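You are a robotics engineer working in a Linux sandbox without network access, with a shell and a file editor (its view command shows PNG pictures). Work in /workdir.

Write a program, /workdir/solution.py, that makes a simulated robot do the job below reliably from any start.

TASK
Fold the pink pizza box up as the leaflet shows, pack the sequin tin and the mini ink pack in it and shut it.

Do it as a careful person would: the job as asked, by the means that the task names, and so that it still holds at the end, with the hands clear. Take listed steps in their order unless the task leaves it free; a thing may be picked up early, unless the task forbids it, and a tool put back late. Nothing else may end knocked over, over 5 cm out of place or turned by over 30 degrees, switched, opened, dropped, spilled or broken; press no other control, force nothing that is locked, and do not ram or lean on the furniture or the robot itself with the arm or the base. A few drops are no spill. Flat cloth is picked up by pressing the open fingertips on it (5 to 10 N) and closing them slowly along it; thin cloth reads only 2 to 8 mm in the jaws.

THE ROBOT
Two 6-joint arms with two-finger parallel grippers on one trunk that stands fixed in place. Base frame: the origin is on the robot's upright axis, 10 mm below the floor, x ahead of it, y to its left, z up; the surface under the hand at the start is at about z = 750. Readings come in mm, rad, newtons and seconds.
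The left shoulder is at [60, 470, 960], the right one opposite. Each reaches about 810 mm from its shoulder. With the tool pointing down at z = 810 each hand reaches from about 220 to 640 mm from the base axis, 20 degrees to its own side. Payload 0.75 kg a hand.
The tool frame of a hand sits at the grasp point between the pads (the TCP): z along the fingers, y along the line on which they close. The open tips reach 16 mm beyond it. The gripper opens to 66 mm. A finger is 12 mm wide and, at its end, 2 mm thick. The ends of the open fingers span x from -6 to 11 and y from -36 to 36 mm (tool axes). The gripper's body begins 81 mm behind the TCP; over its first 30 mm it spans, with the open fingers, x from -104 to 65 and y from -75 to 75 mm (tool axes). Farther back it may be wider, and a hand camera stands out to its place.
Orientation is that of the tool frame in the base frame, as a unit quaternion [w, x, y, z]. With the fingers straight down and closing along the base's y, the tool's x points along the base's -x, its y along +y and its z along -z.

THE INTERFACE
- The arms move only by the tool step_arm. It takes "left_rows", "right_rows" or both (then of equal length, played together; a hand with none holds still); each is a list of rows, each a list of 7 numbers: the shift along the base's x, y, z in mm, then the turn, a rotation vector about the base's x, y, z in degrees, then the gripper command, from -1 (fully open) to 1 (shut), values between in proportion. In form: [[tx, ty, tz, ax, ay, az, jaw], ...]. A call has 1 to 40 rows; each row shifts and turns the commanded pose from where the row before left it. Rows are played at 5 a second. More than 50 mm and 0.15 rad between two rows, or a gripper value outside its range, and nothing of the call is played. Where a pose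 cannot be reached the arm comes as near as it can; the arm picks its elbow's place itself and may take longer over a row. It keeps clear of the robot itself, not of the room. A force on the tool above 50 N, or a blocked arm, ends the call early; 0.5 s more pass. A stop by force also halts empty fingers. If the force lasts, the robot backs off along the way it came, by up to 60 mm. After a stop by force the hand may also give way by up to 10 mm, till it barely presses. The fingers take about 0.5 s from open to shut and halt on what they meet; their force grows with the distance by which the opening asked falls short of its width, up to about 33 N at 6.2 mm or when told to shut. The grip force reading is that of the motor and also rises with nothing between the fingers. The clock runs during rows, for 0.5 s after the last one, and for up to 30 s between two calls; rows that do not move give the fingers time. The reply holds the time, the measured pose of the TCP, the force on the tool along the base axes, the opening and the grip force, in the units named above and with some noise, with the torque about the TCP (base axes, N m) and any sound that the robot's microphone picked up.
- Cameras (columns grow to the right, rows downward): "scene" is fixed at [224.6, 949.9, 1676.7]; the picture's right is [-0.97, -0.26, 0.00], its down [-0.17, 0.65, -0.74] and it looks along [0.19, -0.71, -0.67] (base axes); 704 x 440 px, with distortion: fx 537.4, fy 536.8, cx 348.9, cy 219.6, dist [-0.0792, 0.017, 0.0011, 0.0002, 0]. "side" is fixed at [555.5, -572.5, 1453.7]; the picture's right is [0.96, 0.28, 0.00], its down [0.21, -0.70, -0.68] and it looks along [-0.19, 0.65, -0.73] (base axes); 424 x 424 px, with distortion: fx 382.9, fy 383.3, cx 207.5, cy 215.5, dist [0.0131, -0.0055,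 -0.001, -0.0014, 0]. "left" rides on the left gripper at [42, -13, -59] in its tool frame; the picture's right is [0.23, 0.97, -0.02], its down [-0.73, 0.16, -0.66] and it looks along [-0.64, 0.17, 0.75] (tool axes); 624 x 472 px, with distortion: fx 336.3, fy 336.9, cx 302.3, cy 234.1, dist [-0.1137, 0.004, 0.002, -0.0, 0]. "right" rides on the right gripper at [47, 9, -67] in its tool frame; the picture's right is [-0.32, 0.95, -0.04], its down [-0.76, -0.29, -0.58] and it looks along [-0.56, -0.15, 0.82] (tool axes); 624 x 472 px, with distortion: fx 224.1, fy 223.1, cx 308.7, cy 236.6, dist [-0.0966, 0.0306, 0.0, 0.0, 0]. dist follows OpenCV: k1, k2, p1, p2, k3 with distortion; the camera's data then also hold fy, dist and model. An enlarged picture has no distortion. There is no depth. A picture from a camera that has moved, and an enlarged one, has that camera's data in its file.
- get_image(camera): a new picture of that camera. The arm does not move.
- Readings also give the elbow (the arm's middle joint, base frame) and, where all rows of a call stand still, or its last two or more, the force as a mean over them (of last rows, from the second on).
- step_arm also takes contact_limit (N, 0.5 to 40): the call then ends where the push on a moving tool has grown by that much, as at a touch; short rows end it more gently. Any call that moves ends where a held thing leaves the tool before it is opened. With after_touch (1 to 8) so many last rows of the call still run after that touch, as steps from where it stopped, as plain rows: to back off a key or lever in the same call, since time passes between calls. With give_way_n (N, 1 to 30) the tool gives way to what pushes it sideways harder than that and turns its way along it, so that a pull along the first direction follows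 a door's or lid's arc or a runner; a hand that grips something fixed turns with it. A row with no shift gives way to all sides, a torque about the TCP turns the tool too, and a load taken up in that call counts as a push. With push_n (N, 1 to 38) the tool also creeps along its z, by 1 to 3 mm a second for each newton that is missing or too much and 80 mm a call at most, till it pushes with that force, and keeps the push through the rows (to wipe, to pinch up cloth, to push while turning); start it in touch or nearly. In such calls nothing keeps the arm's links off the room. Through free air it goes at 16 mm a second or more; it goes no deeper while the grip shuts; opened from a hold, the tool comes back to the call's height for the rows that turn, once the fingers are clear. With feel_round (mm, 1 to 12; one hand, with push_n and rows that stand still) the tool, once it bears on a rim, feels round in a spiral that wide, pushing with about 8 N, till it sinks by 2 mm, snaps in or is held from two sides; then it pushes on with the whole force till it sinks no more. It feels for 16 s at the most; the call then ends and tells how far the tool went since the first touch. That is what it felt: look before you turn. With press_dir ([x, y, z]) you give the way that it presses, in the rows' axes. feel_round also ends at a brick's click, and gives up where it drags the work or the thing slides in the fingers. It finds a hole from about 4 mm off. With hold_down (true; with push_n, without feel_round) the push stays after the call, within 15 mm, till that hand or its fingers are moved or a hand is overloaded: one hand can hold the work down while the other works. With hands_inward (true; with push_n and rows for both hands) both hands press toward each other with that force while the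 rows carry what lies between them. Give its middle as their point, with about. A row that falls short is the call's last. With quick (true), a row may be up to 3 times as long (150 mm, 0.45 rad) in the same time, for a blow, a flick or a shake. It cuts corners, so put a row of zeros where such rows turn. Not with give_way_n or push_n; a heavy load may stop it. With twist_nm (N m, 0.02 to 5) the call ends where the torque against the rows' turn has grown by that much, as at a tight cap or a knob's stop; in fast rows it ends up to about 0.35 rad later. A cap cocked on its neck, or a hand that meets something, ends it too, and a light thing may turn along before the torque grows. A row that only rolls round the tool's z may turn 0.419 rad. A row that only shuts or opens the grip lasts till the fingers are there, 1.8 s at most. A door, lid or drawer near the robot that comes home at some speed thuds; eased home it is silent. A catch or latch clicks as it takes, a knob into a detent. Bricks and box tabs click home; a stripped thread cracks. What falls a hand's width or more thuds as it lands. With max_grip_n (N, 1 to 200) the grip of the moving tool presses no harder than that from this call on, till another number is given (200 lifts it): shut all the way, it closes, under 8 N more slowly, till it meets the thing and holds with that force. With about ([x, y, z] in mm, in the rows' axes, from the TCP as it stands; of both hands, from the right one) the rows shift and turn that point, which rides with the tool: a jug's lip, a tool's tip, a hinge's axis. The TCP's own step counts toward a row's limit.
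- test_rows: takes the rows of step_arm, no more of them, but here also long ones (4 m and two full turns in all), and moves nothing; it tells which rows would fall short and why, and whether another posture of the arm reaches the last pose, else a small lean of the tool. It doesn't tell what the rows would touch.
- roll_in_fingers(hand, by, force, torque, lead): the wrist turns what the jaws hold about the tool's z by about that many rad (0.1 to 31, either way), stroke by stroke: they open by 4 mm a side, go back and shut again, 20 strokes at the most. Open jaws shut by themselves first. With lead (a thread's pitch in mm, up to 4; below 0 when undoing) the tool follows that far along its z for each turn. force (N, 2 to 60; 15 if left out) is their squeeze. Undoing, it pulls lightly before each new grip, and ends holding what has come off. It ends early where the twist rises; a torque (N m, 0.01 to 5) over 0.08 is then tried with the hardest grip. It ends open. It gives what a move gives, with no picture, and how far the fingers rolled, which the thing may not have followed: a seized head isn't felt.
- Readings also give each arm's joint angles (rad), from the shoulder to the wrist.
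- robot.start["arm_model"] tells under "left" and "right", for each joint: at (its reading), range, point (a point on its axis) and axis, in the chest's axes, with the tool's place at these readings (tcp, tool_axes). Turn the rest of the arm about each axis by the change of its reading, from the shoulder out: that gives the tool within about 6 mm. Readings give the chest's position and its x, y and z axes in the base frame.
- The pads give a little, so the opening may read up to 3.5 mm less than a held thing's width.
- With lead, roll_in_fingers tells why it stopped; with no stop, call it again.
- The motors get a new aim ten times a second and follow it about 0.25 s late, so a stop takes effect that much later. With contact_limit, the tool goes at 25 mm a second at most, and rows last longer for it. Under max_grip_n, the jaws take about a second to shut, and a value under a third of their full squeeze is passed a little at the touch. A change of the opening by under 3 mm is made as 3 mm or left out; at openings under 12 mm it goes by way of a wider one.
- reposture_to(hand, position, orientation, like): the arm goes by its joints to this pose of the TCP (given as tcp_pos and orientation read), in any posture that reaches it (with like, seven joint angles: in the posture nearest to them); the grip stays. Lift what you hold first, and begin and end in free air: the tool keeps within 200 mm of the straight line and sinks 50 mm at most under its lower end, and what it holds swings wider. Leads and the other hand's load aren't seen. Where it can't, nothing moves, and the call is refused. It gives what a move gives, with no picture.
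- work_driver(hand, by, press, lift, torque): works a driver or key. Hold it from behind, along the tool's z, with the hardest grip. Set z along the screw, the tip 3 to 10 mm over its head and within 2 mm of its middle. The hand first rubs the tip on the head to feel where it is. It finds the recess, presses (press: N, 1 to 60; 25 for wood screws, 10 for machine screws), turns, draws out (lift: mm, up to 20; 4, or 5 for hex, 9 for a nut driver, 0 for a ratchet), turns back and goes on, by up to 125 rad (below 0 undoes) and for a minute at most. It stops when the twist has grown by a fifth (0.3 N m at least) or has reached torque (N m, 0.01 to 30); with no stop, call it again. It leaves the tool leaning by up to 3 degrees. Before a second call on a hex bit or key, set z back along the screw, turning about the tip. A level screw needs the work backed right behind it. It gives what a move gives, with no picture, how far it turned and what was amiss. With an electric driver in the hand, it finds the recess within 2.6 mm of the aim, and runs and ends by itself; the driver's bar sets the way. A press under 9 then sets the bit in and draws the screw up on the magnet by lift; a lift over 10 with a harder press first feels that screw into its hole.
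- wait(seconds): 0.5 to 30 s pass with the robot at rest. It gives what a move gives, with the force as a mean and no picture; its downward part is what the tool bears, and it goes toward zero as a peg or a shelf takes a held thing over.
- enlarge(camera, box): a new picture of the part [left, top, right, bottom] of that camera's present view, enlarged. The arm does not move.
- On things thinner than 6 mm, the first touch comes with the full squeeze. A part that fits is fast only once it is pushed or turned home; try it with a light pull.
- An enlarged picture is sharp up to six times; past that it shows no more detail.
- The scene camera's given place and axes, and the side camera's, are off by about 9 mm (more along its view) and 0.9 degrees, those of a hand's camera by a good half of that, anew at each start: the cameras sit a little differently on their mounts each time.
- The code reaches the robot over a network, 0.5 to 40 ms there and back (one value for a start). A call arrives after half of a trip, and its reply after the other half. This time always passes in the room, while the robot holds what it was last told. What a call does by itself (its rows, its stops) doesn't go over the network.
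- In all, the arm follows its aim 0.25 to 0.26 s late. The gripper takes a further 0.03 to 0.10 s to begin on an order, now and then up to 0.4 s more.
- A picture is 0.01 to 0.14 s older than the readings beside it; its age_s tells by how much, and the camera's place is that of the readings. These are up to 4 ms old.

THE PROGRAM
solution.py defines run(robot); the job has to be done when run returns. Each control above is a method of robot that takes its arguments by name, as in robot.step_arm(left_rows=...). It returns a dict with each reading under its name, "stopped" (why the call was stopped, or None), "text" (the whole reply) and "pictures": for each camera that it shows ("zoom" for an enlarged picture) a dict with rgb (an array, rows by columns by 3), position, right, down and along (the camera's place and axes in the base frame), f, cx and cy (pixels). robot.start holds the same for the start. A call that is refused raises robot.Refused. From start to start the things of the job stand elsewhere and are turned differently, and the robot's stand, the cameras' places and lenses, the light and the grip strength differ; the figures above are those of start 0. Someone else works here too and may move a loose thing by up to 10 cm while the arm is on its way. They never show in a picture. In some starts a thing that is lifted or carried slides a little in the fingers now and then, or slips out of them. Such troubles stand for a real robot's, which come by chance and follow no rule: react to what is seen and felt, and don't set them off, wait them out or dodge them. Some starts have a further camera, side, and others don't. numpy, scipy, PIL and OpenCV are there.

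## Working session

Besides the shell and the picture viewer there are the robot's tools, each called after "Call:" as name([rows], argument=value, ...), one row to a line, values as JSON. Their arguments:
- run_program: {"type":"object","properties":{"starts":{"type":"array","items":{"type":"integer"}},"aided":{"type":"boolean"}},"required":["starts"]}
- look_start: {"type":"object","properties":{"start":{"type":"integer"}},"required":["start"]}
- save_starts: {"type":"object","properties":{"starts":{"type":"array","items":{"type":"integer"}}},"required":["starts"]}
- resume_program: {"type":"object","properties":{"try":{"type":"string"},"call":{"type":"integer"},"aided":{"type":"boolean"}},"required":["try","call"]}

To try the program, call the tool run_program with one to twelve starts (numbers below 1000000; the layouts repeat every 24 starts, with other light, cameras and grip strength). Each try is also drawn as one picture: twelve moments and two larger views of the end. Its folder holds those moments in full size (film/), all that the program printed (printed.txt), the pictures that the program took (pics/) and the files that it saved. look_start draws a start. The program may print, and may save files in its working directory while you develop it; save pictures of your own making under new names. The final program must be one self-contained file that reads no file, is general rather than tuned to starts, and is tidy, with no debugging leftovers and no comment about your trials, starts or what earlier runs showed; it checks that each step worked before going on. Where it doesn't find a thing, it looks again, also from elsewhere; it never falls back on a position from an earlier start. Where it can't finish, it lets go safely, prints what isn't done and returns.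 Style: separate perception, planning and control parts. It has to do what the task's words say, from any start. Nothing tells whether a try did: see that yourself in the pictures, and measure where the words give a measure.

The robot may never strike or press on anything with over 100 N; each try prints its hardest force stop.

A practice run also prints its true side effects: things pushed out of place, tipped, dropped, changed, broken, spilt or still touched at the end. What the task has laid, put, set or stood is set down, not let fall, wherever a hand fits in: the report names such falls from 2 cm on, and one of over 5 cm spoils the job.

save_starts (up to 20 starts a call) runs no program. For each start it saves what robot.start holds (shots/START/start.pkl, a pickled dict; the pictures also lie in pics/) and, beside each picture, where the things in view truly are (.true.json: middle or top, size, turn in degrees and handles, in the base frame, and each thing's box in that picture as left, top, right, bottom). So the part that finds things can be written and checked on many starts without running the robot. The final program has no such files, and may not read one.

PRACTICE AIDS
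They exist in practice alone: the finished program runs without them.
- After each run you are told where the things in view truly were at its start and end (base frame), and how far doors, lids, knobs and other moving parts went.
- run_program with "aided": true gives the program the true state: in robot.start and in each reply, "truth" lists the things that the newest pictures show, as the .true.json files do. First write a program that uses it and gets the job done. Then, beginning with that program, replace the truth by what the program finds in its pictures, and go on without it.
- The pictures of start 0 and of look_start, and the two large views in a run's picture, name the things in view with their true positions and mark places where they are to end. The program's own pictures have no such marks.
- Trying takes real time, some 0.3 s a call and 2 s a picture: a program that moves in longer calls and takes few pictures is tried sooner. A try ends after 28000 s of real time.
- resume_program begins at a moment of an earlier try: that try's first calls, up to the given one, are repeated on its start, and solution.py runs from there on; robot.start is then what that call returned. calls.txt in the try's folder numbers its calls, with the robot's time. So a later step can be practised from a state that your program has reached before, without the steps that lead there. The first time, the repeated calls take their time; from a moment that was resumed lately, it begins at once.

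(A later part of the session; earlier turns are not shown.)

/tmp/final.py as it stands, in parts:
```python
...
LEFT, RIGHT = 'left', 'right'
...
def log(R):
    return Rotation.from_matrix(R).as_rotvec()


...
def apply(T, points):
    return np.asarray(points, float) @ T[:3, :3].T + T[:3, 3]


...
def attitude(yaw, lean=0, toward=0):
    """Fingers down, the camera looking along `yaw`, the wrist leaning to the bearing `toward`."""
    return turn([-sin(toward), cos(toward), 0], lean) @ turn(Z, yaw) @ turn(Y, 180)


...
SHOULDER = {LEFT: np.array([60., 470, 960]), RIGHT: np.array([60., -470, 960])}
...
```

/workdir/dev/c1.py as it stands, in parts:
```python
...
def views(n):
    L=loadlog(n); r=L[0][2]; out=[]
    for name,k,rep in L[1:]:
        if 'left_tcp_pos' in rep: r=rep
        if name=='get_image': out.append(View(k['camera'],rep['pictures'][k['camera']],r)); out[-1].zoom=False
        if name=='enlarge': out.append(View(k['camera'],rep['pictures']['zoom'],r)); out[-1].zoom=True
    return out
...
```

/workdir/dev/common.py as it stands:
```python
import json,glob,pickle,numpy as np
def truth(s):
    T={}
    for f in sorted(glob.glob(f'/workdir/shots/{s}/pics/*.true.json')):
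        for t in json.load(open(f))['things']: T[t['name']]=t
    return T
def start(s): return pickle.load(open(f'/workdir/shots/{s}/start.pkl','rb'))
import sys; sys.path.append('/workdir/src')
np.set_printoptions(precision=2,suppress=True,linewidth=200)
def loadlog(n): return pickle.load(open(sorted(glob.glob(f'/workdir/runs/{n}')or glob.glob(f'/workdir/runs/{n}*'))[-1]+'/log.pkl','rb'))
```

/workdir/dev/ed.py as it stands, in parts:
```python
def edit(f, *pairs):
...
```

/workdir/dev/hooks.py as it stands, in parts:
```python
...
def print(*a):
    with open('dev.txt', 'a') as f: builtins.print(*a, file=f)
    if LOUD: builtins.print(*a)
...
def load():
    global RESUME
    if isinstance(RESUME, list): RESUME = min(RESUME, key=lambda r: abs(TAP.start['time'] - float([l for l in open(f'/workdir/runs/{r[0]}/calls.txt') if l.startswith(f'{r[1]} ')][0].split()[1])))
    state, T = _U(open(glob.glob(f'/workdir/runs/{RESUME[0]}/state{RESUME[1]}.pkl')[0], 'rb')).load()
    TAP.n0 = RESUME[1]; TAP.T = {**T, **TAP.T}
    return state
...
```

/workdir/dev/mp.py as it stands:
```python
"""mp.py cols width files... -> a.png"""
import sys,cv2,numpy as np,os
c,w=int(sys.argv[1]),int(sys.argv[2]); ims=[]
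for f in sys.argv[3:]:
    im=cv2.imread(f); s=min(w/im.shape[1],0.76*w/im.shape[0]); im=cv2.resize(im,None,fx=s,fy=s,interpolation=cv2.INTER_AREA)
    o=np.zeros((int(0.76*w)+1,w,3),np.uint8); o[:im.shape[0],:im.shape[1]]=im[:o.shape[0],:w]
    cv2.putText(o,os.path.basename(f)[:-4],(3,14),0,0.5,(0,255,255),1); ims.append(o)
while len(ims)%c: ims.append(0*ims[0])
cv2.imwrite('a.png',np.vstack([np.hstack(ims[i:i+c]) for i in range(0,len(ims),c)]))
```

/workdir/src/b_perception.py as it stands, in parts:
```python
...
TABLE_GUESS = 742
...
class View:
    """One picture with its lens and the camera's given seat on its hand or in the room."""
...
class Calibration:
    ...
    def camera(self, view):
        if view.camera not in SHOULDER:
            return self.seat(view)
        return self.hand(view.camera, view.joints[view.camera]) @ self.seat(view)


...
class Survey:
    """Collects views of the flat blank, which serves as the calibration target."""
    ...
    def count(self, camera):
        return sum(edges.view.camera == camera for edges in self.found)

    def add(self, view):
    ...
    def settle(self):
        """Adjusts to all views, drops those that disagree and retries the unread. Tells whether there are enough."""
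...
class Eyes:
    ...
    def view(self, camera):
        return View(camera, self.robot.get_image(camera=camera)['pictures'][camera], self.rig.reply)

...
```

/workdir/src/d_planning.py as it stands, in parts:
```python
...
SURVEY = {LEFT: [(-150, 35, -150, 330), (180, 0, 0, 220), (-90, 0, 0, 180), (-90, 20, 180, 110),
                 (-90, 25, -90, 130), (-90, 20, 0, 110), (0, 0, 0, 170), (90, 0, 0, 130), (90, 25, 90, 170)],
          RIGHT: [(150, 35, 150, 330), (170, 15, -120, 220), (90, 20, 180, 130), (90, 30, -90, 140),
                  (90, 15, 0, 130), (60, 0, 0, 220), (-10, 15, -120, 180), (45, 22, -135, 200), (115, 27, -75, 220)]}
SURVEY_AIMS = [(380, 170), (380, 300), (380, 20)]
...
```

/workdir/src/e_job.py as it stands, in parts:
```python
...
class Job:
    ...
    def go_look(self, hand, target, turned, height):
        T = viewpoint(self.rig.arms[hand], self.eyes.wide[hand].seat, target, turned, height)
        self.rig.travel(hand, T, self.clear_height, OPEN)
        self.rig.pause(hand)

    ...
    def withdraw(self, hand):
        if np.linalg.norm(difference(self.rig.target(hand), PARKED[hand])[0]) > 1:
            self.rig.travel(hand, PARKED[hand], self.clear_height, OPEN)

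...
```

```bash
cd /workdir; sed -n 1,395p src/b_perception.py
```

```text
from a_geometry import *
# ======================================================================================
# Perception
# ======================================================================================

TABLE_GUESS = 742
FAINT_DROP, CLEAR_DROP = 0.035, 0.06
PLACE_SPREADS = {'x': 15, 'y': 15, 'yaw': 6}
STOPS = {'front wall': 90, 'back wall': 90, 'lid': 97}
BOARD_SIZE, BOARD_HEIGHT = (155, 205), 8
TUB_HEIGHT, LEAFLET_SLOPE = 95, 0.55


def sample(image, uv):
    uv = np.asarray(uv, np.float32)
    return cv2.remap(image, uv[..., 0], uv[..., 1], cv2.INTER_LINEAR, borderMode=cv2.BORDER_REPLICATE)


def pinkness(red, green, blue):
    """High on the card, low on the table. Where red is burnt out, short of white, it is judged by the blue."""
    burnt = np.clip((red - 244) / 8, 0, 1) * np.clip((251 - green) / 6, 0, 1)
    red = red + burnt * np.maximum(0, 1.3 * blue - red)
    return 0.45 * np.log(red + 8) + 0.55 * np.log(blue + 8) - np.log(green + 8)


class View:
    """One picture with its lens and the camera's given seat on its hand or in the room."""

    def __init__(self, camera, picture, reading):
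        self.camera, self.rgb = camera, picture['rgb']
        U, _, V = np.linalg.svd(np.array([picture['right'], picture['down'], picture['along']], float).T)
        self.seat = pose(U @ V, picture['position'])
        self.joints = {hand: read_joints(reading, hand) for hand in SHOULDER}
        if camera in SHOULDER:
            self.seat = inv(read_tcp(reading, camera) @ TCP_TO_TIP) @ self.seat
        self.focal = np.array([picture['f'], picture.get('fy', picture['f'])], float)
        self.centre = np.array([picture['cx'], picture['cy']], float)
        self.dist = np.array(picture.get('dist', np.zeros(5)), float)
        self.size = np.array(self.rgb.shape[1::-1])
        smooth = cv2.GaussianBlur(self.rgb.astype(np.float32), (0, 0), 0.7)
        self.logs = np.log(smooth + 8)
        self.pink, self.least_drop = pinkness(*smooth.transpose(2, 0, 1)), FAINT_DROP
        self.light = self.logs.mean(2)
        dark = (smooth.max(2) < 62).astype(np.uint8)
        self.robot = cv2.dilate(cv2.erode(dark, np.ones((7, 7))), np.ones((11, 11)))

    def project(self, T, points):
        """Pixels of points as seen from the camera pose T; far off the picture if behind it."""
        C = (np.asarray(points, float) - T[:3, 3]) @ T[:3, :3]
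        k1, k2, p1, p2, k3 = self.dist
        depth = np.maximum(C[..., 2], 1e-2)
        x, y = C[..., 0] / depth, C[..., 1] / depth
        r2 = np.minimum(x * x + y * y, 2.6)
        k = 1 + r2 * (k1 + r2 * (k2 + r2 * k3))
        a, b = np.clip(x, -2, 2), np.clip(y, -2, 2)
        u = x * k + 2 * p1 * a * b + p2 * (r2 + 2 * a * a)
        v = y * k + 2 * p2 * a * b + p1 * (r2 + 2 * b * b)
        return np.clip(np.stack([u, v], -1) * self.focal + self.centre, -2e4, 2e4)

    def rays(self, T, uv):
        K = np.array([[self.focal[0], 0, self.centre[0]], [0, self.focal[1], self.centre[1]], [0, 0, 1]])
        xy = cv2.undistortPoints(np.asarray(uv, float).reshape(-1, 1, 2), K, self.dist).reshape(-1, 2)
        return np.c_[xy, np.ones(len(xy))] @ T[:3, :3].T

    def shows(self, uv):
        """Whether pixels are in the picture and not taken by the robot's dark body."""
        inside = np.all((uv > 2) & (uv < self.size - 3), -1)
        at = np.clip(np.round(uv).astype(int), 0, self.size - 1)
        return inside & (self.robot[at[..., 1], at[..., 0]] == 0)


def edge_samples(step=4):
    """Points along the cuts and creases of the flat blank."""
    rows = []
    for number, name in enumerate(HINGES, 1):
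        panel = PANELS[name]
        for i in (0, *panel.cut):
            n = int(np.linalg.norm(panel.edges[i]) / step)
            for t in (np.arange(n) + 0.5) / max(n, 1):
                point = panel.corners[i] + t * panel.edges[i]
                if name == 'inner wall' and i == 2 and 28 < abs(point[0]) < 62:
                    point = point + 2 * panel.normals[i]
                rows.append((number, point, unit(panel.edges[i]), panel.normals[i], i == 0))
    return [np.array(column) for column in zip(*rows)]


EDGE_PANEL, EDGE_POINT, EDGE_ALONG, EDGE_OUT, EDGE_IS_CREASE = edge_samples()


def place_points(box, panels, points):
    T = np.array([box.placed[name] for name in PANELS])[panels]
    return np.einsum('nij,nj->ni', T[:, :3, :3], points) + T[:, :3, 3]


def first_hits(box, eye, points):
    """For rays from the eye through the points: how far along (1 at the point) each meets each panel."""
    hits = np.full((len(PANELS), len(points)), np.inf)
    for number, (name, panel) in enumerate(PANELS.items()):
        T = inv(box.placed[name])
        start, rays = apply(T, eye), (points - eye) @ T[:3, :3].T
        t = -start[2] / np.where(np.abs(rays[:, 2]) < 1e-9, 1e-9, rays[:, 2])
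        met = start + rays * t[:, None]
        inside = np.all(met @ panel.normals.T <= (panel.corners * panel.normals).sum(1), 1) & (t > 0)
        hits[number, inside] = t[inside]
    return hits


class Edges:
    """The box's edges that were found in a view, within `reach` pixels of where they were expected.

    The outline shows as a drop in pinkness, an edge in front of other card as a step in brightness.
    """

    def __init__(self, view, T, box, reach, without=()):
        self.view = view
        eye = T[:3, 3]
        absent = np.isin(list(PANELS), list(without))
        facing = np.array([np.sign(apply(inv(box.placed[name]), eye)[2]) for name in PANELS])
        faces = np.array([box.placed[name][:3, 2] for name in PANELS]) * facing[:, None]
        points = EDGE_POINT + np.outer(facing[EDGE_PANEL], Z) * CARD / 2
        placed = place_points(box, EDGE_PANEL, points)
        uv = view.project(T, placed)
        along = unit(view.project(T, place_points(box, EDGE_PANEL, points + EDGE_ALONG)) - uv)
        normal = along[:, ::-1] * [1, -1]
        outward = ((view.project(T, place_points(box, EDGE_PANEL, points + EDGE_OUT)) - uv) * normal).sum(1)
        normal *= np.sign(outward)[:, None]
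        window = int(np.clip(reach / 2, 3, 8))
        hits = first_hits(box, eye, placed)
        beyond = first_hits(box, eye, eye + view.rays(T, np.clip(uv + normal * (window + 1), -50, view.size + 50)))
        hits[absent] = beyond[absent] = hits[EDGE_PANEL, np.arange(len(placed))] = np.inf
        outline = np.isinf(beyond.min(0))
        distinct = outline | ((faces[EDGE_PANEL] * faces[beyond.argmin(0)]).sum(1) < cos(30))
        edge_on = (faces[EDGE_PANEL] * unit(eye - placed)).sum(1) < 0.12
        keep = (hits.min(0) > 0.997) & view.shows(uv) & distinct & ~absent[EDGE_PANEL] & ~(edge_on & EDGE_IS_CREASE)
        uv, normal, self.expected = uv[keep], normal[keep], EDGE_PANEL[keep]
        offset, self.strength = self.search(view, uv, normal, outline[keep], reach, window)
        found = self.strength > 1
        self.panels, self.points, self.outline = self.expected[found], points[keep][found], outline[keep][found]
        self.normal, self.pixels = normal[found], (uv + normal * offset[:, None])[found]

    @staticmethod
    def search(view, uv, normal, outline, reach, window):
        if not len(uv):
            return np.zeros(0), np.zeros(0)
        steps = np.arange(-reach - window - 1, reach + window + 1.1, 0.5)
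        line = uv[:, None] + normal[:, None] * steps[:, None]
        k = 2 * window
        kernel = np.r_[np.ones(k), 0, -np.ones(k)].astype(np.float32)[None] / k
        drop = np.where(outline[:, None], cv2.filter2D(sample(view.pink, line), -1, kernel) / view.least_drop,
                        np.abs(cv2.filter2D(sample(view.light, line), -1, kernel)) / 0.1)
        clear = cv2.erode(view.shows(line).astype(np.uint8), np.ones((1, 2 * k + 1)))
        drop, steps = (drop * clear)[:, k:-k], steps[k:-k]
        best = drop[:, 2:-2].argmax(1) + 2
        a, b, c = (drop[np.arange(len(uv)), best + i] for i in (-2, 0, 2))
        offset = steps[best] + np.clip(0.5 * (a - c) / np.minimum(a - 2 * b + c, -1e-6), -1, 1)
        return offset, np.where(b >= np.maximum(a, c), b, 0)

    def misses(self, T, box):
        uv = self.view.project(T, place_points(box, self.panels, self.points))
        return ((uv - self.pixels) * self.normal).sum(1)


def soften(residuals, scale):
    """Residuals whose squares sum to the Cauchy loss."""
    return np.sign(residuals) * np.sqrt(np.log1p((residuals / scale) ** 2))


def solve(residuals, spread, start=None, rounds=6):
    """Gauss-Newton steps for unknowns that have a normal prior of this spread about zero."""
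    spread = np.asarray(spread, float)
    start = np.zeros(len(spread)) if start is None else start / spread
    return spread * least_squares(lambda x: np.r_[residuals(x * spread), x], start,
                                  diff_step=None, max_nfev=rounds, method='trf', x_scale=3).x


def descend(cost, start):
    simplex = start + 3 * np.eye(len(start) + 1, len(start), -1)
    return minimize(cost, start, method='Nelder-Mead', options={'initial_simplex': simplex, 'xatol': 0.05})


def table_grid(z, cell):
    x, y = np.meshgrid(np.arange(0, 860, cell), np.arange(-620, 800, cell), indexing='ij')
    return np.stack([x, y, np.full(x.shape, z)], -1).astype(float)


def find_blank(view, T, z, cell=4):
    """The place of the flat blank on the table that best explains the pink in a view."""
    grid = table_grid(z, cell)
    uv = view.project(T, grid)
    seen, pink = view.shows(uv).astype(np.float32), sample(view.pink, uv)
    pink = np.clip(pink, *np.percentile(pink[seen > 0], (40, 98))) if seen.any() else pink
    size, best = 2 * int(330 / cell) + 1, (-np.inf, None)
    for yaw in range(-180, 180, 6):
        blank, shape = Box({'x': 0, 'y': 0, 'z': 0, 'yaw': yaw}), np.zeros((size, size), np.float32)
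        for name in PANELS:
            cv2.fillConvexPoly(shape, np.round(blank.corners(name)[:, 1::-1] / cell + size // 2).astype(np.int32), 1)
        ring = cv2.dilate(shape, cv2.getStructuringElement(cv2.MORPH_ELLIPSE, (17, 17))) - shape
        (n_in, s_in), (n_out, s_out) = ([correlate(image, mask) for image in (seen, pink * seen)]
                                        for mask in (shape, ring))
        n_in, n_out = np.maximum(n_in, 1), np.maximum(n_out, 1)
        score = (s_in / n_in - s_out / n_out) * np.sqrt(n_in * n_out / (n_in + n_out))
        if score.max() > best[0]:
            x, y, _ = grid.reshape(-1, 3)[score.argmax()]
            best = score.max(), Box({'x': x, 'y': y, 'z': z, 'yaw': yaw})
    return best[1]


def resect(view, T, box, reaches):
    """Moves the camera till the box's edges fit. Gives them, or None if too few of them fit."""
    x = np.zeros(6)
    for reach in reaches:
        edges = Edges(view, T @ small_motion(x), box, reach)
        if len(edges.pixels) < 30:
            return None
        x = solve(lambda x: soften(edges.misses(T @ small_motion(x), box), max(0.7, reach / 6)),
                  [0.06] * 3 + [15] * 3, x, 15)
    good = np.abs(edges.misses(T @ small_motion(x), box)) < 1.5
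    return edges if good.sum() > max(40, 0.6 * len(edges.expected)) else None


class Calibration:
    """How far the joints' zeros, the cameras and the right shoulder are from where they are read."""

    def __init__(self, errors=None):
        self.errors = errors or {}

    def zero_error(self, hand):
        return self.errors.get(hand + ' joints', np.zeros(6))

    def footing(self, hand):
        return small_motion(self.errors.get(hand + ' shoulder', np.zeros(6)))

    def hand(self, hand, joints):
        return self.footing(hand) @ forward(hand, joints + self.zero_error(hand))

    def seat(self, view):
        error = self.errors.get(view.camera, np.zeros(6))
        return pose(exp(error[:3]) @ view.seat[:3, :3], view.seat[:3, 3] + error[3:])

    def camera(self, view):
        if view.camera not in SHOULDER:
            return self.seat(view)
        return self.hand(view.camera, view.joints[view.camera]) @ self.seat(view)


def calibrate(all_edges, blank):
    """Finds the calibration and the blank's place with which all views of the blank agree."""
    spreads = {}
    for camera in sorted({edges.view.camera for edges in all_edges}):
        spreads[camera] = [0.01] * 3 + [8] * 3
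        if camera in SHOULDER:
            spreads[camera + ' joints'] = [0.01] * 3 + [0.04] * 3
        if camera == RIGHT:
            spreads[camera + ' shoulder'] = [0.002] * 3 + [6] * 3

    def unpack(x):
        moved = blank.but({key: blank[key] + d for key, d in zip(('x', 'y', 'z', 'yaw'), x)})
        return Calibration(dict(zip(spreads, x[4:].reshape(-1, 6)))), moved

    def residuals(x, scale):
        calibration, box = unpack(x)
        return np.concatenate([0.5 * soften(edges.misses(calibration.camera(edges.view), box), scale)
                               for edges in all_edges])

    x, spread = None, np.r_[60, 60, 15, 10, np.concatenate(list(spreads.values()))]
    for scale in (20, 4, 1):
        x = solve(lambda x: residuals(x, scale), spread, x, 12)
    return unpack(x)


class Survey:
    """Collects views of the flat blank, which serves as the calibration target."""

    def __init__(self):
        self.calibration, self.blank = Calibration(), None
        self.found, self.unread = [], []

    def count(self, camera):
        return sum(edges.view.camera == camera for edges in self.found)

    def add(self, view):
        T, known = self.calibration.camera(view), self.count(view.camera)
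        on_hand = view.camera in SHOULDER
        blank = find_blank(view, T, TABLE_GUESS) if on_hand and not known else self.blank
        edges = resect(view, T, blank, (40, 24, 12, 6, 3) if on_hand else (70, 40, 20, 10, 5, 3))
        if edges:
            self.found.append(edges)
            self.blank = self.blank or blank
            if on_hand and known in (0, 2):
                self.adjust()
        else:
            self.unread.append(view)

    def adjust(self):
        self.calibration, self.blank = calibrate(self.found, self.blank)

    def settle(self):
        """Adjusts to all views, drops those that disagree and retries the unread. Tells whether there are enough."""
        for _ in range(2 if self.found else 0):
            unread, self.unread = self.unread, []
            for view in unread:
                self.add(view)
            self.adjust()
            self.found = [edges for edges in self.found if np.median(np.abs(
                edges.misses(self.calibration.camera(edges.view), self.blank))) < 1.5] or self.found[:1]
        return min(self.count(LEFT), self.count(RIGHT)) >= 7

    def pink_levels(self):
        """For each camera, the pinkness of the table and of the card."""
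        levels = {}
        for edges in self.found:
            across = edges.pixels + 4 * np.multiply.outer([1, -1], edges.normal)
            levels.setdefault(edges.view.camera, []).extend(sample(edges.view.pink, across).T)
        return {camera: np.median(values, 0) for camera, values in levels.items()}


def stamp(reach, cell, yaw):
    """The cells of a square kernel, in the frame of a thing that is turned by `yaw`."""
    steps = np.arange(-int(reach / cell), int(reach / cell) + 1) * cell
    x, y = np.meshgrid(steps, steps, indexing='ij')
    return apply(turn(Z, -yaw), np.stack([x, y, 0 * x], -1))


def correlate(image, kernel):
    return cv2.filter2D(image.astype(np.float32), -1, kernel.astype(np.float32), borderType=cv2.BORDER_CONSTANT)


class Table:
    """The table's front edge, the foot of what stands at its back, and the board on it."""

    CELL = 4

    def __init__(self, survey):
        self.z = survey.blank['z'] - CARD / 2
        self.grid = grid = table_grid(self.z, self.CELL)
        colour, slope = self.mosaic(survey)
        self.board = self.find_board(colour)
        on_blank = np.isfinite(first_hits(survey.blank, 1e6 * Z, grid.reshape(-1, 3))).any(0).reshape(slope.shape)
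        lines = ((slope > 0.22) & (self.board.beside(grid) > 30) & (grid[..., 0] > PLATFORM_FRONT)
                 & (cv2.dilate(on_blank.astype(np.uint8), np.ones((7, 7))) == 0))
        self.front = self.find_front(grid[lines & (grid[..., 0] < 430)])
        _, parts, stats, _ = cv2.connectedComponentsWithStats((lines & (self.inward(grid) > 280)).astype(np.uint8))
        standing = (parts > 0) & (stats[parts, cv2.CC_STAT_AREA] > 25)
        foot = np.where(standing, grid[..., 0], grid[-1, 0, 0]).min(0)
        paper = ((np.abs(grid[..., 0] - foot - 35) < 23) & (colour[..., 2] > 0)).sum(0) > 2
        self.leaflet, self.tubs = ((np.where(kind, foot, 1e3) + np.abs(grid[0, :, 1] - grid[0, :, 1:2])).min(1)
                                   for kind in (True, binary_opening(~paper, np.ones(15))))

    def mosaic(self, survey):
        """Seen from above, the colour against the table's and its slope, as medians over the views."""
        colours, slopes = [], []
        for edges in survey.found:
            view, T = edges.view, survey.calibration.camera(edges.view)
            uv = view.project(T, self.grid)
            pixel = ((self.grid - T[:3, 3]) ** 2).sum(-1) / (T[2, 3] - self.z) / view.focal[0]
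            wood = np.median(sample(view.logs, [edges.pixels + 6 * edges.normal]), 1)
            colours.append(np.where((view.shows(uv) & (pixel < 7))[..., None], sample(view.logs, uv) - wood, np.nan))
            slopes.append(2 * np.concatenate(np.gradient(colours[-1], axis=(0, 1)), -1))
        colour, slope = (np.ma.median(np.ma.masked_invalid(layers), 0).filled(0) for layers in (colours, slopes))
        return colour, np.linalg.norm(slope, axis=-1)

    def find_board(self, colour):
        """The rectangle of about the board's size that is darkest and greenest within, with bare table round it."""
        def block(x):
            return Block(shift(*x[:2], self.z + BOARD_HEIGHT) @ turn(Z, x[2]), BOARD_SIZE + x[3:])

        def spot(yaw):
            beside = Block(shift(), BOARD_SIZE).beside(stamp(160, self.CELL, yaw))
            within, ring = beside < 0, (beside > 0) & (beside < 20)
            score = correlate(like, within / within.sum() - ring / ring.sum())
            return score.max(), *self.grid.reshape(-1, 3)[score.argmax(), :2], yaw, 0, 0

        def cost(x):
            beside = block(x).beside(self.grid) / 8
            return (like * beside * np.exp(-beside ** 2)).sum() + ((x[3:] / 7) ** 2).sum()

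        like = np.clip(-colour[..., 0] / 0.4, 0, 1) + np.clip((colour[..., 1] - colour[..., 0]) / 0.14, 0, 1)
        score, *start = max(map(spot, range(0, 180, 5)))
        return block(descend(cost, start).x) if score > 0.5 else Block(shift(), (0, 0))

    @staticmethod
    def find_front(points):
        """The line x = a + b y through most of the points."""
        best = (50, 0, 0)
        for b in np.arange(-0.6, 0.6, 0.01):
            votes = np.convolve(np.histogram(points[:, 0] - b * points[:, 1], 150, (0, 450))[0], np.ones(3), 'same')
            best = max(best, (votes.max(), 3 * votes.argmax() + 1.5, b))
        return best[1:]

    def inward(self, points):
        """How far points are from the front edge."""
        a, b = self.front
        return (points[..., 0] - a - b * points[..., 1]) / np.hypot(1, b)

    def distance(self, points):
```

```bash
cd /workdir/dev; cat sv.py; cat ds.py | head -50; cat ds2.py | head -40; ls /tmp/ds | head -100 | tr '\n' ' '; ls ../runs/084_start243/pics | head -60 | tr '\n' ' '
```

```text
"""sv.py RUNGLOB: replays the survey"""
from common import *
from d_planning import *
import b_perception as bp, time
_r=bp.resect
def rs(view,T,box,reaches):
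    x = np.zeros(6)
    e=_r(view,T,box,reaches)
    OUT.append(view.camera[0]+('%d/%d'%(len(e.pixels),len(e.expected)) if e else '--'))
    return e
bp.resect=rs
for d in sorted(glob.glob('/workdir/runs/'+sys.argv[1])):
    L=pickle.load(open(d+'/log.pkl','rb'))[:64]; s=Survey(); OUT=[]; t=time.time()
    for n,k,r in L:
        if 'left_force' in r: last=r
        if n=='get_image' or (n=='enlarge' and k['camera'] in('scene','side') and s.blank): s.add(View(k['camera'],list(r['pictures'].values())[0],last))
    ok=s.settle()
    print(d[14:],ok,s.count(LEFT),s.count(RIGHT),' '.join(OUT),s.blank and [round(s.blank[k]) for k in('x','y','z','yaw')],'%.0fs'%(time.time()-t))
"""ds.py PART: survey replays -> /tmp/ds/RUN.pkl (views with calibrated poses)"""
from common import *
from d_planning import *
import b_perception as bp, os
os.makedirs('/tmp/ds',exist_ok=True)
runs={}
for d in sorted(glob.glob('/workdir/runs/05[5689]*')+glob.glob('/workdir/runs/06[49]*')):
    if os.path.exists(d+'/log.pkl'): runs[d.split('start')[-1]]=d
_p=bp.pinkness
for d in list(runs.values())[int(sys.argv[1])::2]:
    bp.pinkness=(lambda r,g,b: 1.3*(.25*np.log(r+8)+.75*np.log(b+8)-np.log(g+8))) if d.endswith('t32') else _p
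    L=pickle.load(open(d+'/log.pkl','rb'))[:64]; s=Survey(); raw=[]
    for n,k,r in L:
        if 'left_force' in r: last={q:v for q,v in r.items() if q!='pictures'}
        if n=='get_image' or (n=='enlarge' and k['camera'] in('scene','side') and s.blank):
            raw.append((k['camera'],list(r['pictures'].values())[0],last)); s.add(View(*raw[-1]))
    ok=s.settle(); print(d[14:],ok,s.count(LEFT),s.count(RIGHT),end='; ',flush=True)
    pickle.dump((raw,s.calibration.errors,s.blank.values),open('/tmp/ds/'+d[14:]+'.pkl','wb')); del L
from common import *
from d_planning import *
D={}
cut=~EDGE_IS_CREASE
for f in sorted(glob.glob('/tmp/ds/*.pkl')):
    raw,err,vals=pickle.load(open(f,'rb')); cal=Calibration(err); b=Box(vals)
    pin=place_points(b,EDGE_PANEL[cut],(EDGE_POINT-6*EDGE_OUT)[cut]); pout=place_points(b,EDGE_PANEL[cut],(EDGE_POINT+6*EDGE_OUT)[cut])
    ok=np.isinf(first_hits(b,1e6*Z,pout).min(0)); pin,pout=pin[ok],pout[ok]
    for cam,pic,rd in raw:
        v=View(cam,pic,rd); T=cal.camera(v); a,c=v.project(T,pin),v.project(T,pout); k=v.shows(a)&v.shows(c)
        if k.sum()<20 or cam=='side': continue
        sm=cv2.GaussianBlur(v.rgb.astype(np.float32),(0,0),.7); top=np.percentile(sm.reshape(-1,3),99.5,axis=0)
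        sm=cv2.blur(sm,(3,3))
        D.setdefault((f[8:-4].split('start')[1],cam),[]).append(np.c_[sample(sm,[a[k]])[0],sample(sm,[c[k]])[0],np.tile(top,(k.sum(),1))])
pickle.dump({k:np.vstack(v) for k,v in D.items()},open('/tmp/ds.pkl','wb'))
055_start0.pkl 055_start12.pkl 056_start6.pkl 056_start7.pkl 058_start1.pkl 058_start4.pkl 059_start11.pkl 059_start15.pkl 059_start18.pkl 059_start2.pkl 059_start8.pkl 059_start9.pkl 064_start13.pkl 064_start14.pkl 064_start16.pkl 064_start17.pkl 064_start19.pkl 064_start20.pkl 064_start22.pkl 064_start23.pkl 064_start5.pkl 069_start10.pkl 069_start121.pkl 069_start21.pkl 069_start24.pkl 069_start28.pkl 069_start3.pkl 069_start30.pkl 069_start31.pkl 069_start32.pkl 069_start33.pkl 069_start47.pkl 069_start98.pkl 000_left.json 000_left.png 000_right.json 000_right.png 000_scene.json 000_scene.png 000_side.json 000_side.png 009_left.json 009_left.png 012_left.json 012_left.png 016_left.json 016_left.png 019_left.json 019_left.png 023_left.json 023_left.png 026_left.json 026_left.png 030_left.json 030_left.png 034_left.json 034_left.png 037_left.json 037_left.png 042_right.json 042_right.png 046_right.json 046_right.png 050_right.json 050_right.png 054_right.json 054_right.png 057_right.json 057_right.png 061_right.json 061_right.png 065_right.json 065_right.png 068_right.json 068_right.png 072_right.json 072_right.png 074_zoom.json 074_zoom.png 075_zoom.json 075_zoom.png 079_left.json 079_left.png 083_left.json 083_left.png 086_left.json 086_left.png 090_left.json 090_left.png 093_left.json 093_left.png 097_left.json 097_left.png 
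```

```bash
cd /workdir/dev; cat > sv.py <<'E'
"""sv.py RUNGLOB: replays the survey"""
from common import *
from d_planning import *
import b_perception as bp, time
_r=bp.resect
def rs(view,T,box,reaches):
    e=_r(view,T,box,reaches)
    OUT.append(view.camera[0]+str(view.n)+':'+('%d/%d'%(len(e.pixels),len(e.expected)) if e else '--'))
    return e
bp.resect=rs
for d in sorted(glob.glob('/workdir/runs/'+sys.argv[1])):
    L=pickle.load(open(d+'/log.pkl','rb')); s=Survey(); OUT=[]; t=time.time(); nv=0
    for i,(n,k,r) in enumerate(L):
        if 'left_force' in r: last=r
        fixed = n=='enlarge' and k['camera'] in('scene','side')
        if n=='get_image' or (fixed and s.blank):
            v=View(k['camera'],list(r['pictures'].values())[0],last); v.n=i; s.add(v); nv+=n=='get_image'
        if nv>=18 and (i+1==len(L) or L[i+1][0]=='step_arm' and n=='enlarge'):
            OUT.append('|'); ok=s.settle()
            print(d[14:],ok,s.count(LEFT),s.count(RIGHT),' '.join(OUT),s.blank and [round(s.blank[k]) for k in('x','y','z','yaw')],'kept',[e.view.n for e in s.found],'%.0fs'%(time.time()-t))
            if ok: break
            s=Survey(); OUT=[]; nv=0
E
python3 sv.py 084_start243; python3 mp.py 6 300 ../runs/084_start243/pics/0{09,12,16,19,23,26,30,34,37}_left.png ../runs/084_start243/pics/0{42,46,50,54,57,61,65,68,72}_right.png
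```

```text
084_start243 False 6 5 l7:203/232 l10:-- l13:181/181 l16:144/145 l19:154/155 l22:-- l25:173/175 l28:144/149 l31:-- r35:-- r38:-- r41:226/250 r44:-- r47:234/287 r50:200/230 r53:140/152 r56:84/88 r59:-- s61:189/283 s62:212/344 | l10:-- l22:-- l31:-- r35:-- r38:-- r44:-- r59:-- l10:-- l22:-- l31:-- r35:-- r38:-- r44:-- r59:-- [258, 260, 744, -8] kept [7, 13, 16, 19, 25, 28, 41, 47, 50, 53, 56, 61, 62] 12s
084_start243 False 9 6 l65:168/189 l68:163/178 l71:175/175 l74:140/143 l77:154/155 l80:155/163 l83:174/175 l86:146/155 l89:158/161 r93:-- r96:-- r99:236/264 r102:-- r105:235/288 r108:198/229 r111:136/148 r114:86/91 r117:242/325 s119:193/286 s120:214/344 | r93:-- r96:-- r102:-- r93:-- r96:-- r102:-- [257, 259, 745, -8] kept [65, 68, 71, 74, 77, 80, 83, 86, 89, 99, 105, 108, 111, 114, 117, 119, 120] 25s
084_start243 False 6 6 l123:-- l126:-- l129:79/84 l132:136/137 l135:151/152 l138:162/167 l141:173/173 l144:-- l147:154/157 r151:-- r154:-- r157:226/250 r160:-- r163:233/286 r166:197/231 r169:136/150 r172:86/91 r175:-- s177:191/284 s178:214/344 | l123:-- l126:-- l144:-- r151:-- r154:-- r160:-- r175:-- l123:-- l126:-- l144:-- r151:-- r154:-- r160:-- r175:243/325 [257, 260, 743, -8] kept [129, 132, 135, 138, 141, 147, 157, 163, 166, 169, 172, 177, 178, 175] 40s
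```

View /workdir/dev/a.png

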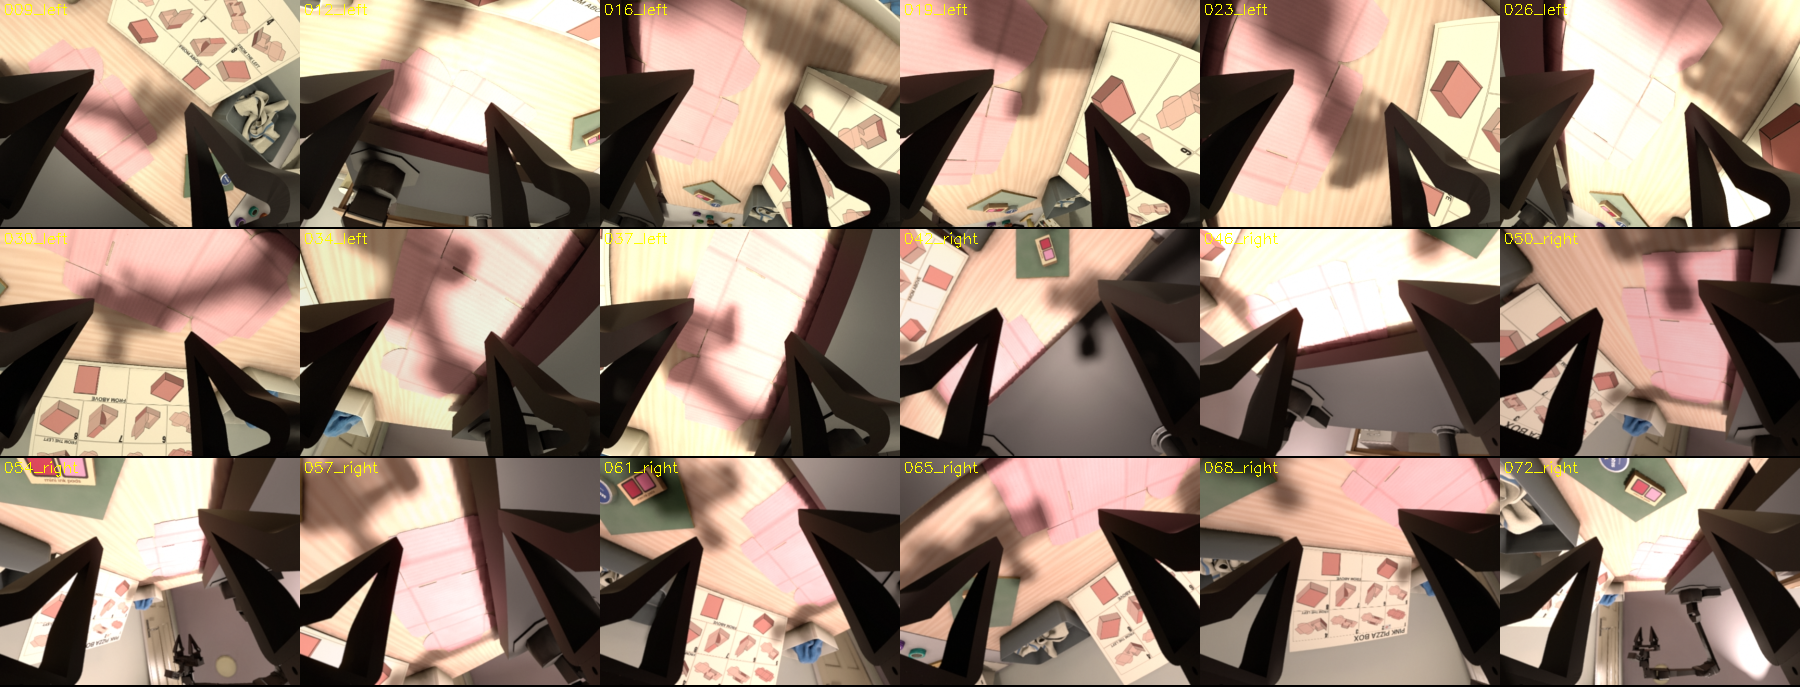

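```bash
cd /workdir/dev; cat > t.py <<'E'
from common import *
L=pickle.load(open('/workdir/runs/084_start243/log.pkl','rb'))
ims=[(i,k['camera'],list(r['pictures'].values())[0],r) for i,(n,k,r) in enumerate(L) if n=='get_image']
for j in range(18):
    print(ims[j][1],' | '.join('%3d m%3.0f med%3.0f sat%2.0f pos%s'%(i,p['rgb'].mean(),np.median(p['rgb']),100*(p['rgb'].min(2)>248).mean(),np.round(p['position']).astype(int)) for i,c,p,r in ims[j::18]))
E
python3 t.py; grep -c . ../runs/082_start243/calls.txt; grep get_image ../runs/082_start243/calls.txt | head -60 | awk '{printf "%s ",$1}'
```

```text
left   7 m133 med140 sat 0 pos[ 353  260 1169] |  65 m133 med145 sat 0 pos[ 363  390 1168] | 123 m145 med150 sat 3 pos[ 351  112 1171]
left  10 m142 med142 sat 5 pos[ 502  400 1046] |  68 m128 med123 sat 0 pos[ 499  399 1045] | 126 m131 med114 sat 3 pos[ 492  111 1047]
left  13 m129 med139 sat 0 pos[ 373  524 1003] |  71 m126 med137 sat 0 pos[ 373  520 1004] | 129 m121 med126 sat 0 pos[ 305  225 1004]
left  16 m144 med164 sat 0 pos[343 471 924] |  74 m133 med151 sat 0 pos[341 464 924] | 132 m136 med154 sat 0 pos[336 446 923]
left  19 m145 med166 sat 0 pos[339 330 968] |  77 m146 med168 sat 0 pos[338 331 968] | 135 m146 med168 sat 0 pos[330 316 968]
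left  22 m143 med144 sat 8 pos[394 434 935] |  80 m123 med120 sat 0 pos[392 433 935] | 138 m131 med128 sat 0 pos[391 432 936]
left  25 m140 med162 sat 0 pos[251 231 993] |  83 m141 med163 sat 0 pos[250 232 994] | 141 m139 med161 sat 0 pos[249 230 994]
left  28 m111 med 93 sat 0 pos[325 146 955] |  86 m122 med103 sat 0 pos[324 145 956] | 144 m126 med108 sat 4 pos[321 143 955]
left  31 m137 med113 sat 0 pos[ 327  248 1006] |  89 m128 med103 sat 0 pos[ 327  246 1008] | 147 m117 med 93 sat 0 pos[ 326  245 1007]
right  35 m112 med104 sat 0 pos[ 188  -29 1163] |  93 m122 med117 sat 3 pos[ 186  -31 1165] | 151 m120 med114 sat 1 pos[ 186  -32 1164]
right  38 m132 med110 sat15 pos[ 383   10 1038] |  96 m125 med101 sat 3 pos[ 381   10 1040] | 154 m127 med104 sat 7 pos[ 384   18 1041]
right  41 m105 med103 sat 0 pos[220  40 944] |  99 m121 med120 sat 0 pos[220  39 945] | 157 m110 med108 sat 0 pos[220  39 942]
right  44 m129 med121 sat 5 pos[ 279 -184  931] | 102 m129 med121 sat 5 pos[ 278 -185  930] | 160 m133 med127 sat 9 pos[ 277 -185  930]
right  47 m117 med100 sat 0 pos[249  -1 953] | 105 m124 med108 sat 6 pos[249  -2 952] | 163 m123 med106 sat 4 pos[248  -1 953]
right  50 m122 med119 sat 0 pos[ 212    3 1044] | 108 m118 med114 sat 0 pos[ 212    0 1046] | 166 m124 med121 sat 0 pos[ 213    2 1045]
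right  53 m125 med131 sat 0 pos[178 124 999] | 111 m128 med136 sat 0 pos[177 123 998] | 169 m123 med129 sat 0 pos[178 122 999]
right  56 m126 med149 sat 0 pos[ 231   26 1000] | 114 m137 med164 sat 0 pos[ 232   26 1001] | 172 m138 med166 sat 0 pos[ 231   26 1001]
right  59 m117 med107 sat 4 pos[ 414 -307 1014] | 117 m115 med104 sat 3 pos[ 412 -309 1014] | 175 m113 med102 sat 2 pos[ 413 -307 1014]
770
7 10 13 16 19 22 25 28 31 35 38 41 44 47 50 53 56 59 65 68 71 74 77 80 83 86 89 93 96 99 102 105 108 111 114 117 127 130 134 149 154 161 166 175 180 188 193 202 207 214 219 226 231 238 243 252 257 264 269 276 
```

```bash
cd /workdir/dev; cat > e.py <<'E'
from ed import edit
edit('e_job',(("        for first_aim in SURVEY_AIMS:","            for camera in eyes.fixed"),
"""        survey = Survey()
        for first_aim, swivel in SURVEY_ROUNDS:
            if len(survey.found) < ENOUGH_VIEWS:
                survey = Survey()
            for hand in survey.lacking():
                for yaw, *lean, height in SURVEY[hand]:
                    aim = apply(survey.blank.frame, 50 * Y)[:2] if survey.blank else first_aim
                    self.go_look(hand, np.r_[aim, TABLE_GUESS], attitude(yaw + swivel, *lean), height)
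                    survey.add(eyes.view(hand))
                self.withdraw(hand)
"""))
edit('d_planning',("SURVEY_AIMS = [(380, 170), (380, 300), (380, 20)]","SURVEY_ROUNDS = [((380, 170), 0), ((380, 300), -10), ((380, 20), 10), ((340, 200), -20)]"),
("""    return box['back wall'] + box['lid'] > 155 and box['lid flap'] > 80""",
'''    """A lid that stays nearly shut by itself is held by its flap."""
    return box['back wall'] + box['lid'] > 155'''))
edit('b_perception',("        return min(self.count(LEFT), self.count(RIGHT)) >= 7","        return not self.lacking()"),
("    def add(self, view):\n        T, known",'''    def lacking(self):
        """The hands that have not yet given enough views."""
        return [hand for hand in SHOULDER if self.count(hand) < ENOUGH_VIEWS]

    def add(self, view):
        T, known'''),
("TABLE_GUESS = 742\n","TABLE_GUESS = 742\nENOUGH_VIEWS = 7\n"))
E
python3 e.py; cat ../src/c_control.py
```

```text
from a_geometry import *
# ======================================================================================
# Control
# ======================================================================================

OPEN, SHUT = 66, 0
PUSH_STEP = 8.5
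JOINT_STIFFNESS = np.array([150, 210, 220, 50, 60, 20.])


class Trouble(Exception):
    """A step could not be done as planned."""


class Way:
    """A waypoint: the hand's pose, its opening, and a downward push at `at` along the tool's y."""

    def __init__(self, T, jaw=None, push=0, at=0, speed=25, spin=6):
        self.T, self.jaw, self.push, self.at, self.speed, self.spin = T, jaw, push, at, speed, spin


class Arm:
    """Turns true poses into rows that make up for the arm's zero errors, sag and friction."""

    def __init__(self, hand):
        self.hand = hand
        self.zero_error, self.footing = np.zeros(6), np.eye(4)
        self.jaw, self.push = OPEN, 0
        self.trim, self.behind = np.zeros((2, 6))
        self.command = self.aim = self.heading = self.torque = None

    def restart(self, command, joints):
        self.command, self.aim, self.push = command, joints, 0
        self.heading, self.torque, self.trim, self.behind = np.zeros((4, 6))

    def pose_at(self, joints):
        return self.footing @ forward(self.hand, joints + self.zero_error)

    @property
    def target(self):
        return self.pose_at(self.aim)

    def joints_at(self, T):
        """The joint readings at which the hand truly has these poses."""
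        return inverse(self.hand, inv(self.footing) @ T) - self.zero_error

    def solve(self, T):
        q = self.joints_at(T)
        return q if np.all((q > JOINT_LOW) & (q < JOINT_HIGH)) else None

    def above(self, T, height):
        """The pose raised to this height, and drawn in as far as the arm's reach needs."""
        raised = shift(z=max(0, height - T[2, 3])) @ T
        inward = unit((SHOULDER[self.hand] - T[:3, 3]) * [1, 1, 0])
        poses = (shift(*inward * way) @ raised for way in range(0, 100, 5))
        return next((T for T in poses if self.solve(T) is not None), raised)

    def command_before(self, rows):
        T = self.command
        for row in rows[::-1]:
            T = pose(exp(-np.radians(row[3:6])) @ T[:3, :3], T[:3, 3] - row[:3])
        return T

    def rows_to_joints(self, q, push=0, at=0):
        T, points, axes = arm_chain(self.hand, q)
        torque = np.cross(axes, apply(T, at * Y) - points) @ (-push * Z) / 1000
        change = q - self.aim + self.behind + (torque - self.torque) / JOINT_STIFFNESS
        self.heading = np.clip(self.heading + change / np.radians(0.06), -1, 1)
        self.aim, self.torque, self.push = q, torque, push
        g = gravity_torques(self.hand, q)
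        friction = np.radians([0.18, 0.41 + 0.115 * abs(g[1] - torque[1]), 0.5, 0.17, 0.28, 0.19])
        sag = np.radians([0, 0.17 + 0.18 * g[1], 0.42, 0.8 * g[3], 0.4 * g[4] - 0.06, 0])
        lead = self.trim - sag + friction * self.heading + torque / JOINT_STIFFNESS
        command = forward(self.hand, q + lead) @ inv(TCP_TO_TIP)
        step, rotation = difference(self.command, command)
        self.command = command
        n = int(max(np.linalg.norm(step) / 49, np.linalg.norm(rotation) / 0.148)) + 1
        return [[*map(float, np.r_[step, np.degrees(rotation)] / n), float(1 - 2 * self.jaw / OPEN)]] * n

    def rows_along(self, ways):
        """Rows for straight moves through the waypoints, in which the push changes gently."""
        here, push, plan = self.target, self.push, []
        for way in ways:
            step, rotation = difference(here, way.T)
            n = int(max(np.linalg.norm(step) / way.speed, np.degrees(np.linalg.norm(rotation)) / way.spin,
                        abs(way.push - push) / PUSH_STEP)) + 1
            for t in np.arange(1, n + 1) / n:
                q = self.solve(pose(exp(rotation * t) @ here[:3, :3], here[:3, 3] + step * t))
                if q is None or np.abs(q - (plan[-1][0] if plan else self.aim)).max() > 1:
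                    raise Trouble(f'the {self.hand} arm cannot reach {np.round(way.T[:3, 3])}')
                push += np.clip(way.push - push, -PUSH_STEP, PUSH_STEP)
                plan.append((q, push, way))
            here = way.T
        rows = []
        for q, push, way in plan:
            self.jaw = self.jaw if way.jaw is None else way.jaw
            rows += self.rows_to_joints(q, push, way.at)
        return rows

    def rows_swinging(self, T):
        """Rows for a straight move in free air in which the wrist's joints turn evenly."""
        start, end, here = self.aim, self.solve(T), self.target
        if end is None:
            raise Trouble(f'the {self.hand} arm cannot reach {np.round(T[:3, 3])}')
        step = T[:3, 3] - here[:3, 3]
        n = int(max(np.linalg.norm(step) / 28, np.abs(end - start).max() / 0.12)) + 1
        rows = []
        for t in np.arange(1, n + 1) / n:
            even = start + (end - start) * t
            q = self.solve(pose(self.pose_at(even)[:3, :3], here[:3, 3] + step * t))
            rows += self.rows_to_joints(even if q is None or np.abs(q - even).max() > 0.6 else q)
        return rows


def padded(rows):
    """The hands' rows at equal length: the hand that is done first holds still."""
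    count = max(map(len, rows.values()))
    return {hand: r + [[0.] * 6 + r[-1][6:]] * (count - len(r)) for hand, r in rows.items()}


class Rig:
    """The robot's two arms."""

    def __init__(self, robot):
        self.robot, self.reply = robot, robot.start
        self.arms = {hand: Arm(hand) for hand in SHOULDER}
        self.clicks = 0
        for hand in SHOULDER:
            self.restart(hand)

    def joints(self, hand):
        return read_joints(self.reply, hand)

    def where(self, hand):
        return self.arms[hand].pose_at(self.joints(hand))

    def target(self, hand):
        return self.arms[hand].target

    def miss(self, hand):
        """How far the hand is from its target."""
        return difference(self.target(hand), self.where(hand))[0]

    def width(self, hand):
        return self.reply[hand + '_grip_width']

    def squeeze(self, hand):
        return self.reply[hand + '_grip_force']

    def adopt(self, calibration):
        for hand, arm in self.arms.items():
            arm.zero_error, arm.footing = calibration.zero_error(hand), calibration.footing(hand)

    def order(self, hand, T):
        """Gives the arm an absolute command, from which rows can be reckoned."""
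        x, y, z, w = Rotation.from_matrix(T[:3, :3]).as_quat().tolist()
        try:
            self.reply = self.robot.reposture_to(hand=hand, position=T[:3, 3].tolist(), orientation=[w, x, y, z],
                                                 like=self.reply[hand + '_joint angles'])
        except self.robot.Refused as refusal:
            self.restart(hand)
            raise Trouble(refusal)

    def restart(self, hand):
        self.arms[hand].restart(read_tcp(self.reply, hand), self.joints(hand))

    def anchor(self, hand):
        T = shift(z=15) @ read_tcp(self.reply, hand)
        with suppress(Trouble):
            self.order(hand, T)
            self.arms[hand].restart(T, self.joints(hand))

    def play(self, rows, carrying=False, **options):
        """Plays rows of one or both hands. A stop resets the commands of both; an idle hand gets its own back.

        Card that is being folded may lose touch with a finger, which stops the call. The rows then go on.
        """
        rows, done = padded(rows), 0
        while done < max(map(len, rows.values())):
            call = {hand + '_rows': r[done:done + 40] for hand, r in rows.items()}
            self.reply = self.robot.step_arm(**call, **options)
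            self.clicks += str(self.reply.get('heard')).count('click')
            fault = self.reply['stopped'] or next((key for key in self.reply if 'out of reach' in key), None)
            lost = fault and not carrying and re.search(r'row (\d+).*left the tool', fault)
            done += int(lost.group(1)) if lost else 40
            if fault: print('FAULT', TAP.n, fault[:90])
            for hand, arm in self.arms.items() if fault else ():
                if lost or hand not in rows:
                    self.order(hand, arm.command_before(rows.get(hand, [])[done:]))
                else:
                    self.restart(hand)
            if fault and not lost:
                raise Trouble(fault)

    def move(self, hand, *ways, **options):
        self.play({hand: self.arms[hand].rows_along(ways)}, **options)

    def hover(self, hand, T, height, jaw):
        """Goes up to at least this height and over to above the pose."""
        arm = self.arms[hand]
        if arm.target[2, 3] < height - 1:
            self.move(hand, Way(arm.above(arm.target, height)))
        arm.jaw = jaw
        self.play({hand: arm.rows_swinging(arm.above(T, height))})

    def descend(self, hand, T):
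        drop = self.target(hand)[2, 3] - T[2, 3]
        if drop > 0.5:
            self.move(hand, *(Way(shift(z=min(z, drop)) @ T) for z in (50, 12)), Way(T, speed=6))

    def travel(self, hand, T, height, jaw):
        self.hover(hand, T, height, jaw)
        self.descend(hand, T)

    def grip(self, hand, jaw, **options):
        self.arms[hand].jaw = jaw
        self.play({hand: [[0.] * 6 + [float(1 - 2 * jaw / OPEN)]] * 2}, **options)

    def pause(self, hand):
        self.grip(hand, self.arms[hand].jaw)

    def let_go(self, hand):
        """After a stop: opens, and backs out along the fingers and upward."""
        arm = self.arms[hand]
        with suppress(Trouble):
            self.move(hand, Way(shift(z=2) @ arm.target))
        with suppress(Trouble):
            self.grip(hand, min(OPEN, max(arm.jaw, self.width(hand) + 18)), max_grip_n=200)
        with suppress(Trouble):
            self.move(hand, Way(arm.above(arm.target @ shift(z=-40), arm.target[2, 3] + 60), speed=10))

    def wait(self, seconds):
        self.reply = self.robot.wait(seconds=seconds)

    def trim(self, hand):
        """In free air: learns by how much the joints miss their aim. A command that has gone astray is renewed."""
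        arm = self.arms[hand]
        if np.linalg.norm(self.miss(hand)) > 9:
            print('ASTRAY', TAP.n, self.miss(hand))
            self.order(hand, arm.command)
        arm.trim = np.clip(arm.trim + 0.8 * (arm.aim - self.joints(hand)), -0.01, 0.01)

    def follow(self, ways, force=6):
        """The hands pass their waypoints in step, and make up for the give of the arms up to about this force."""
        limit = force * np.array([0.6, 0.6, 0.4, 0.2, 0.2, 0.03]) / JOINT_STIFFNESS
        arms = [self.arms[hand] for hand in ways]
        for step in zip(*ways.values()):
            self.play({arm.hand: arm.rows_along([way]) for arm, way in zip(arms, step)})
            for arm in arms:
                arm.behind = arm.aim - self.joints(arm.hand)
                arm.trim = np.clip(arm.trim + 0.6 * arm.behind, -limit, limit)
        for arm in arms:
            arm.behind = np.zeros(6)

    def relax(self, *hands):
        for hand in hands:
            self.arms[hand].trim = np.zeros(6)
```

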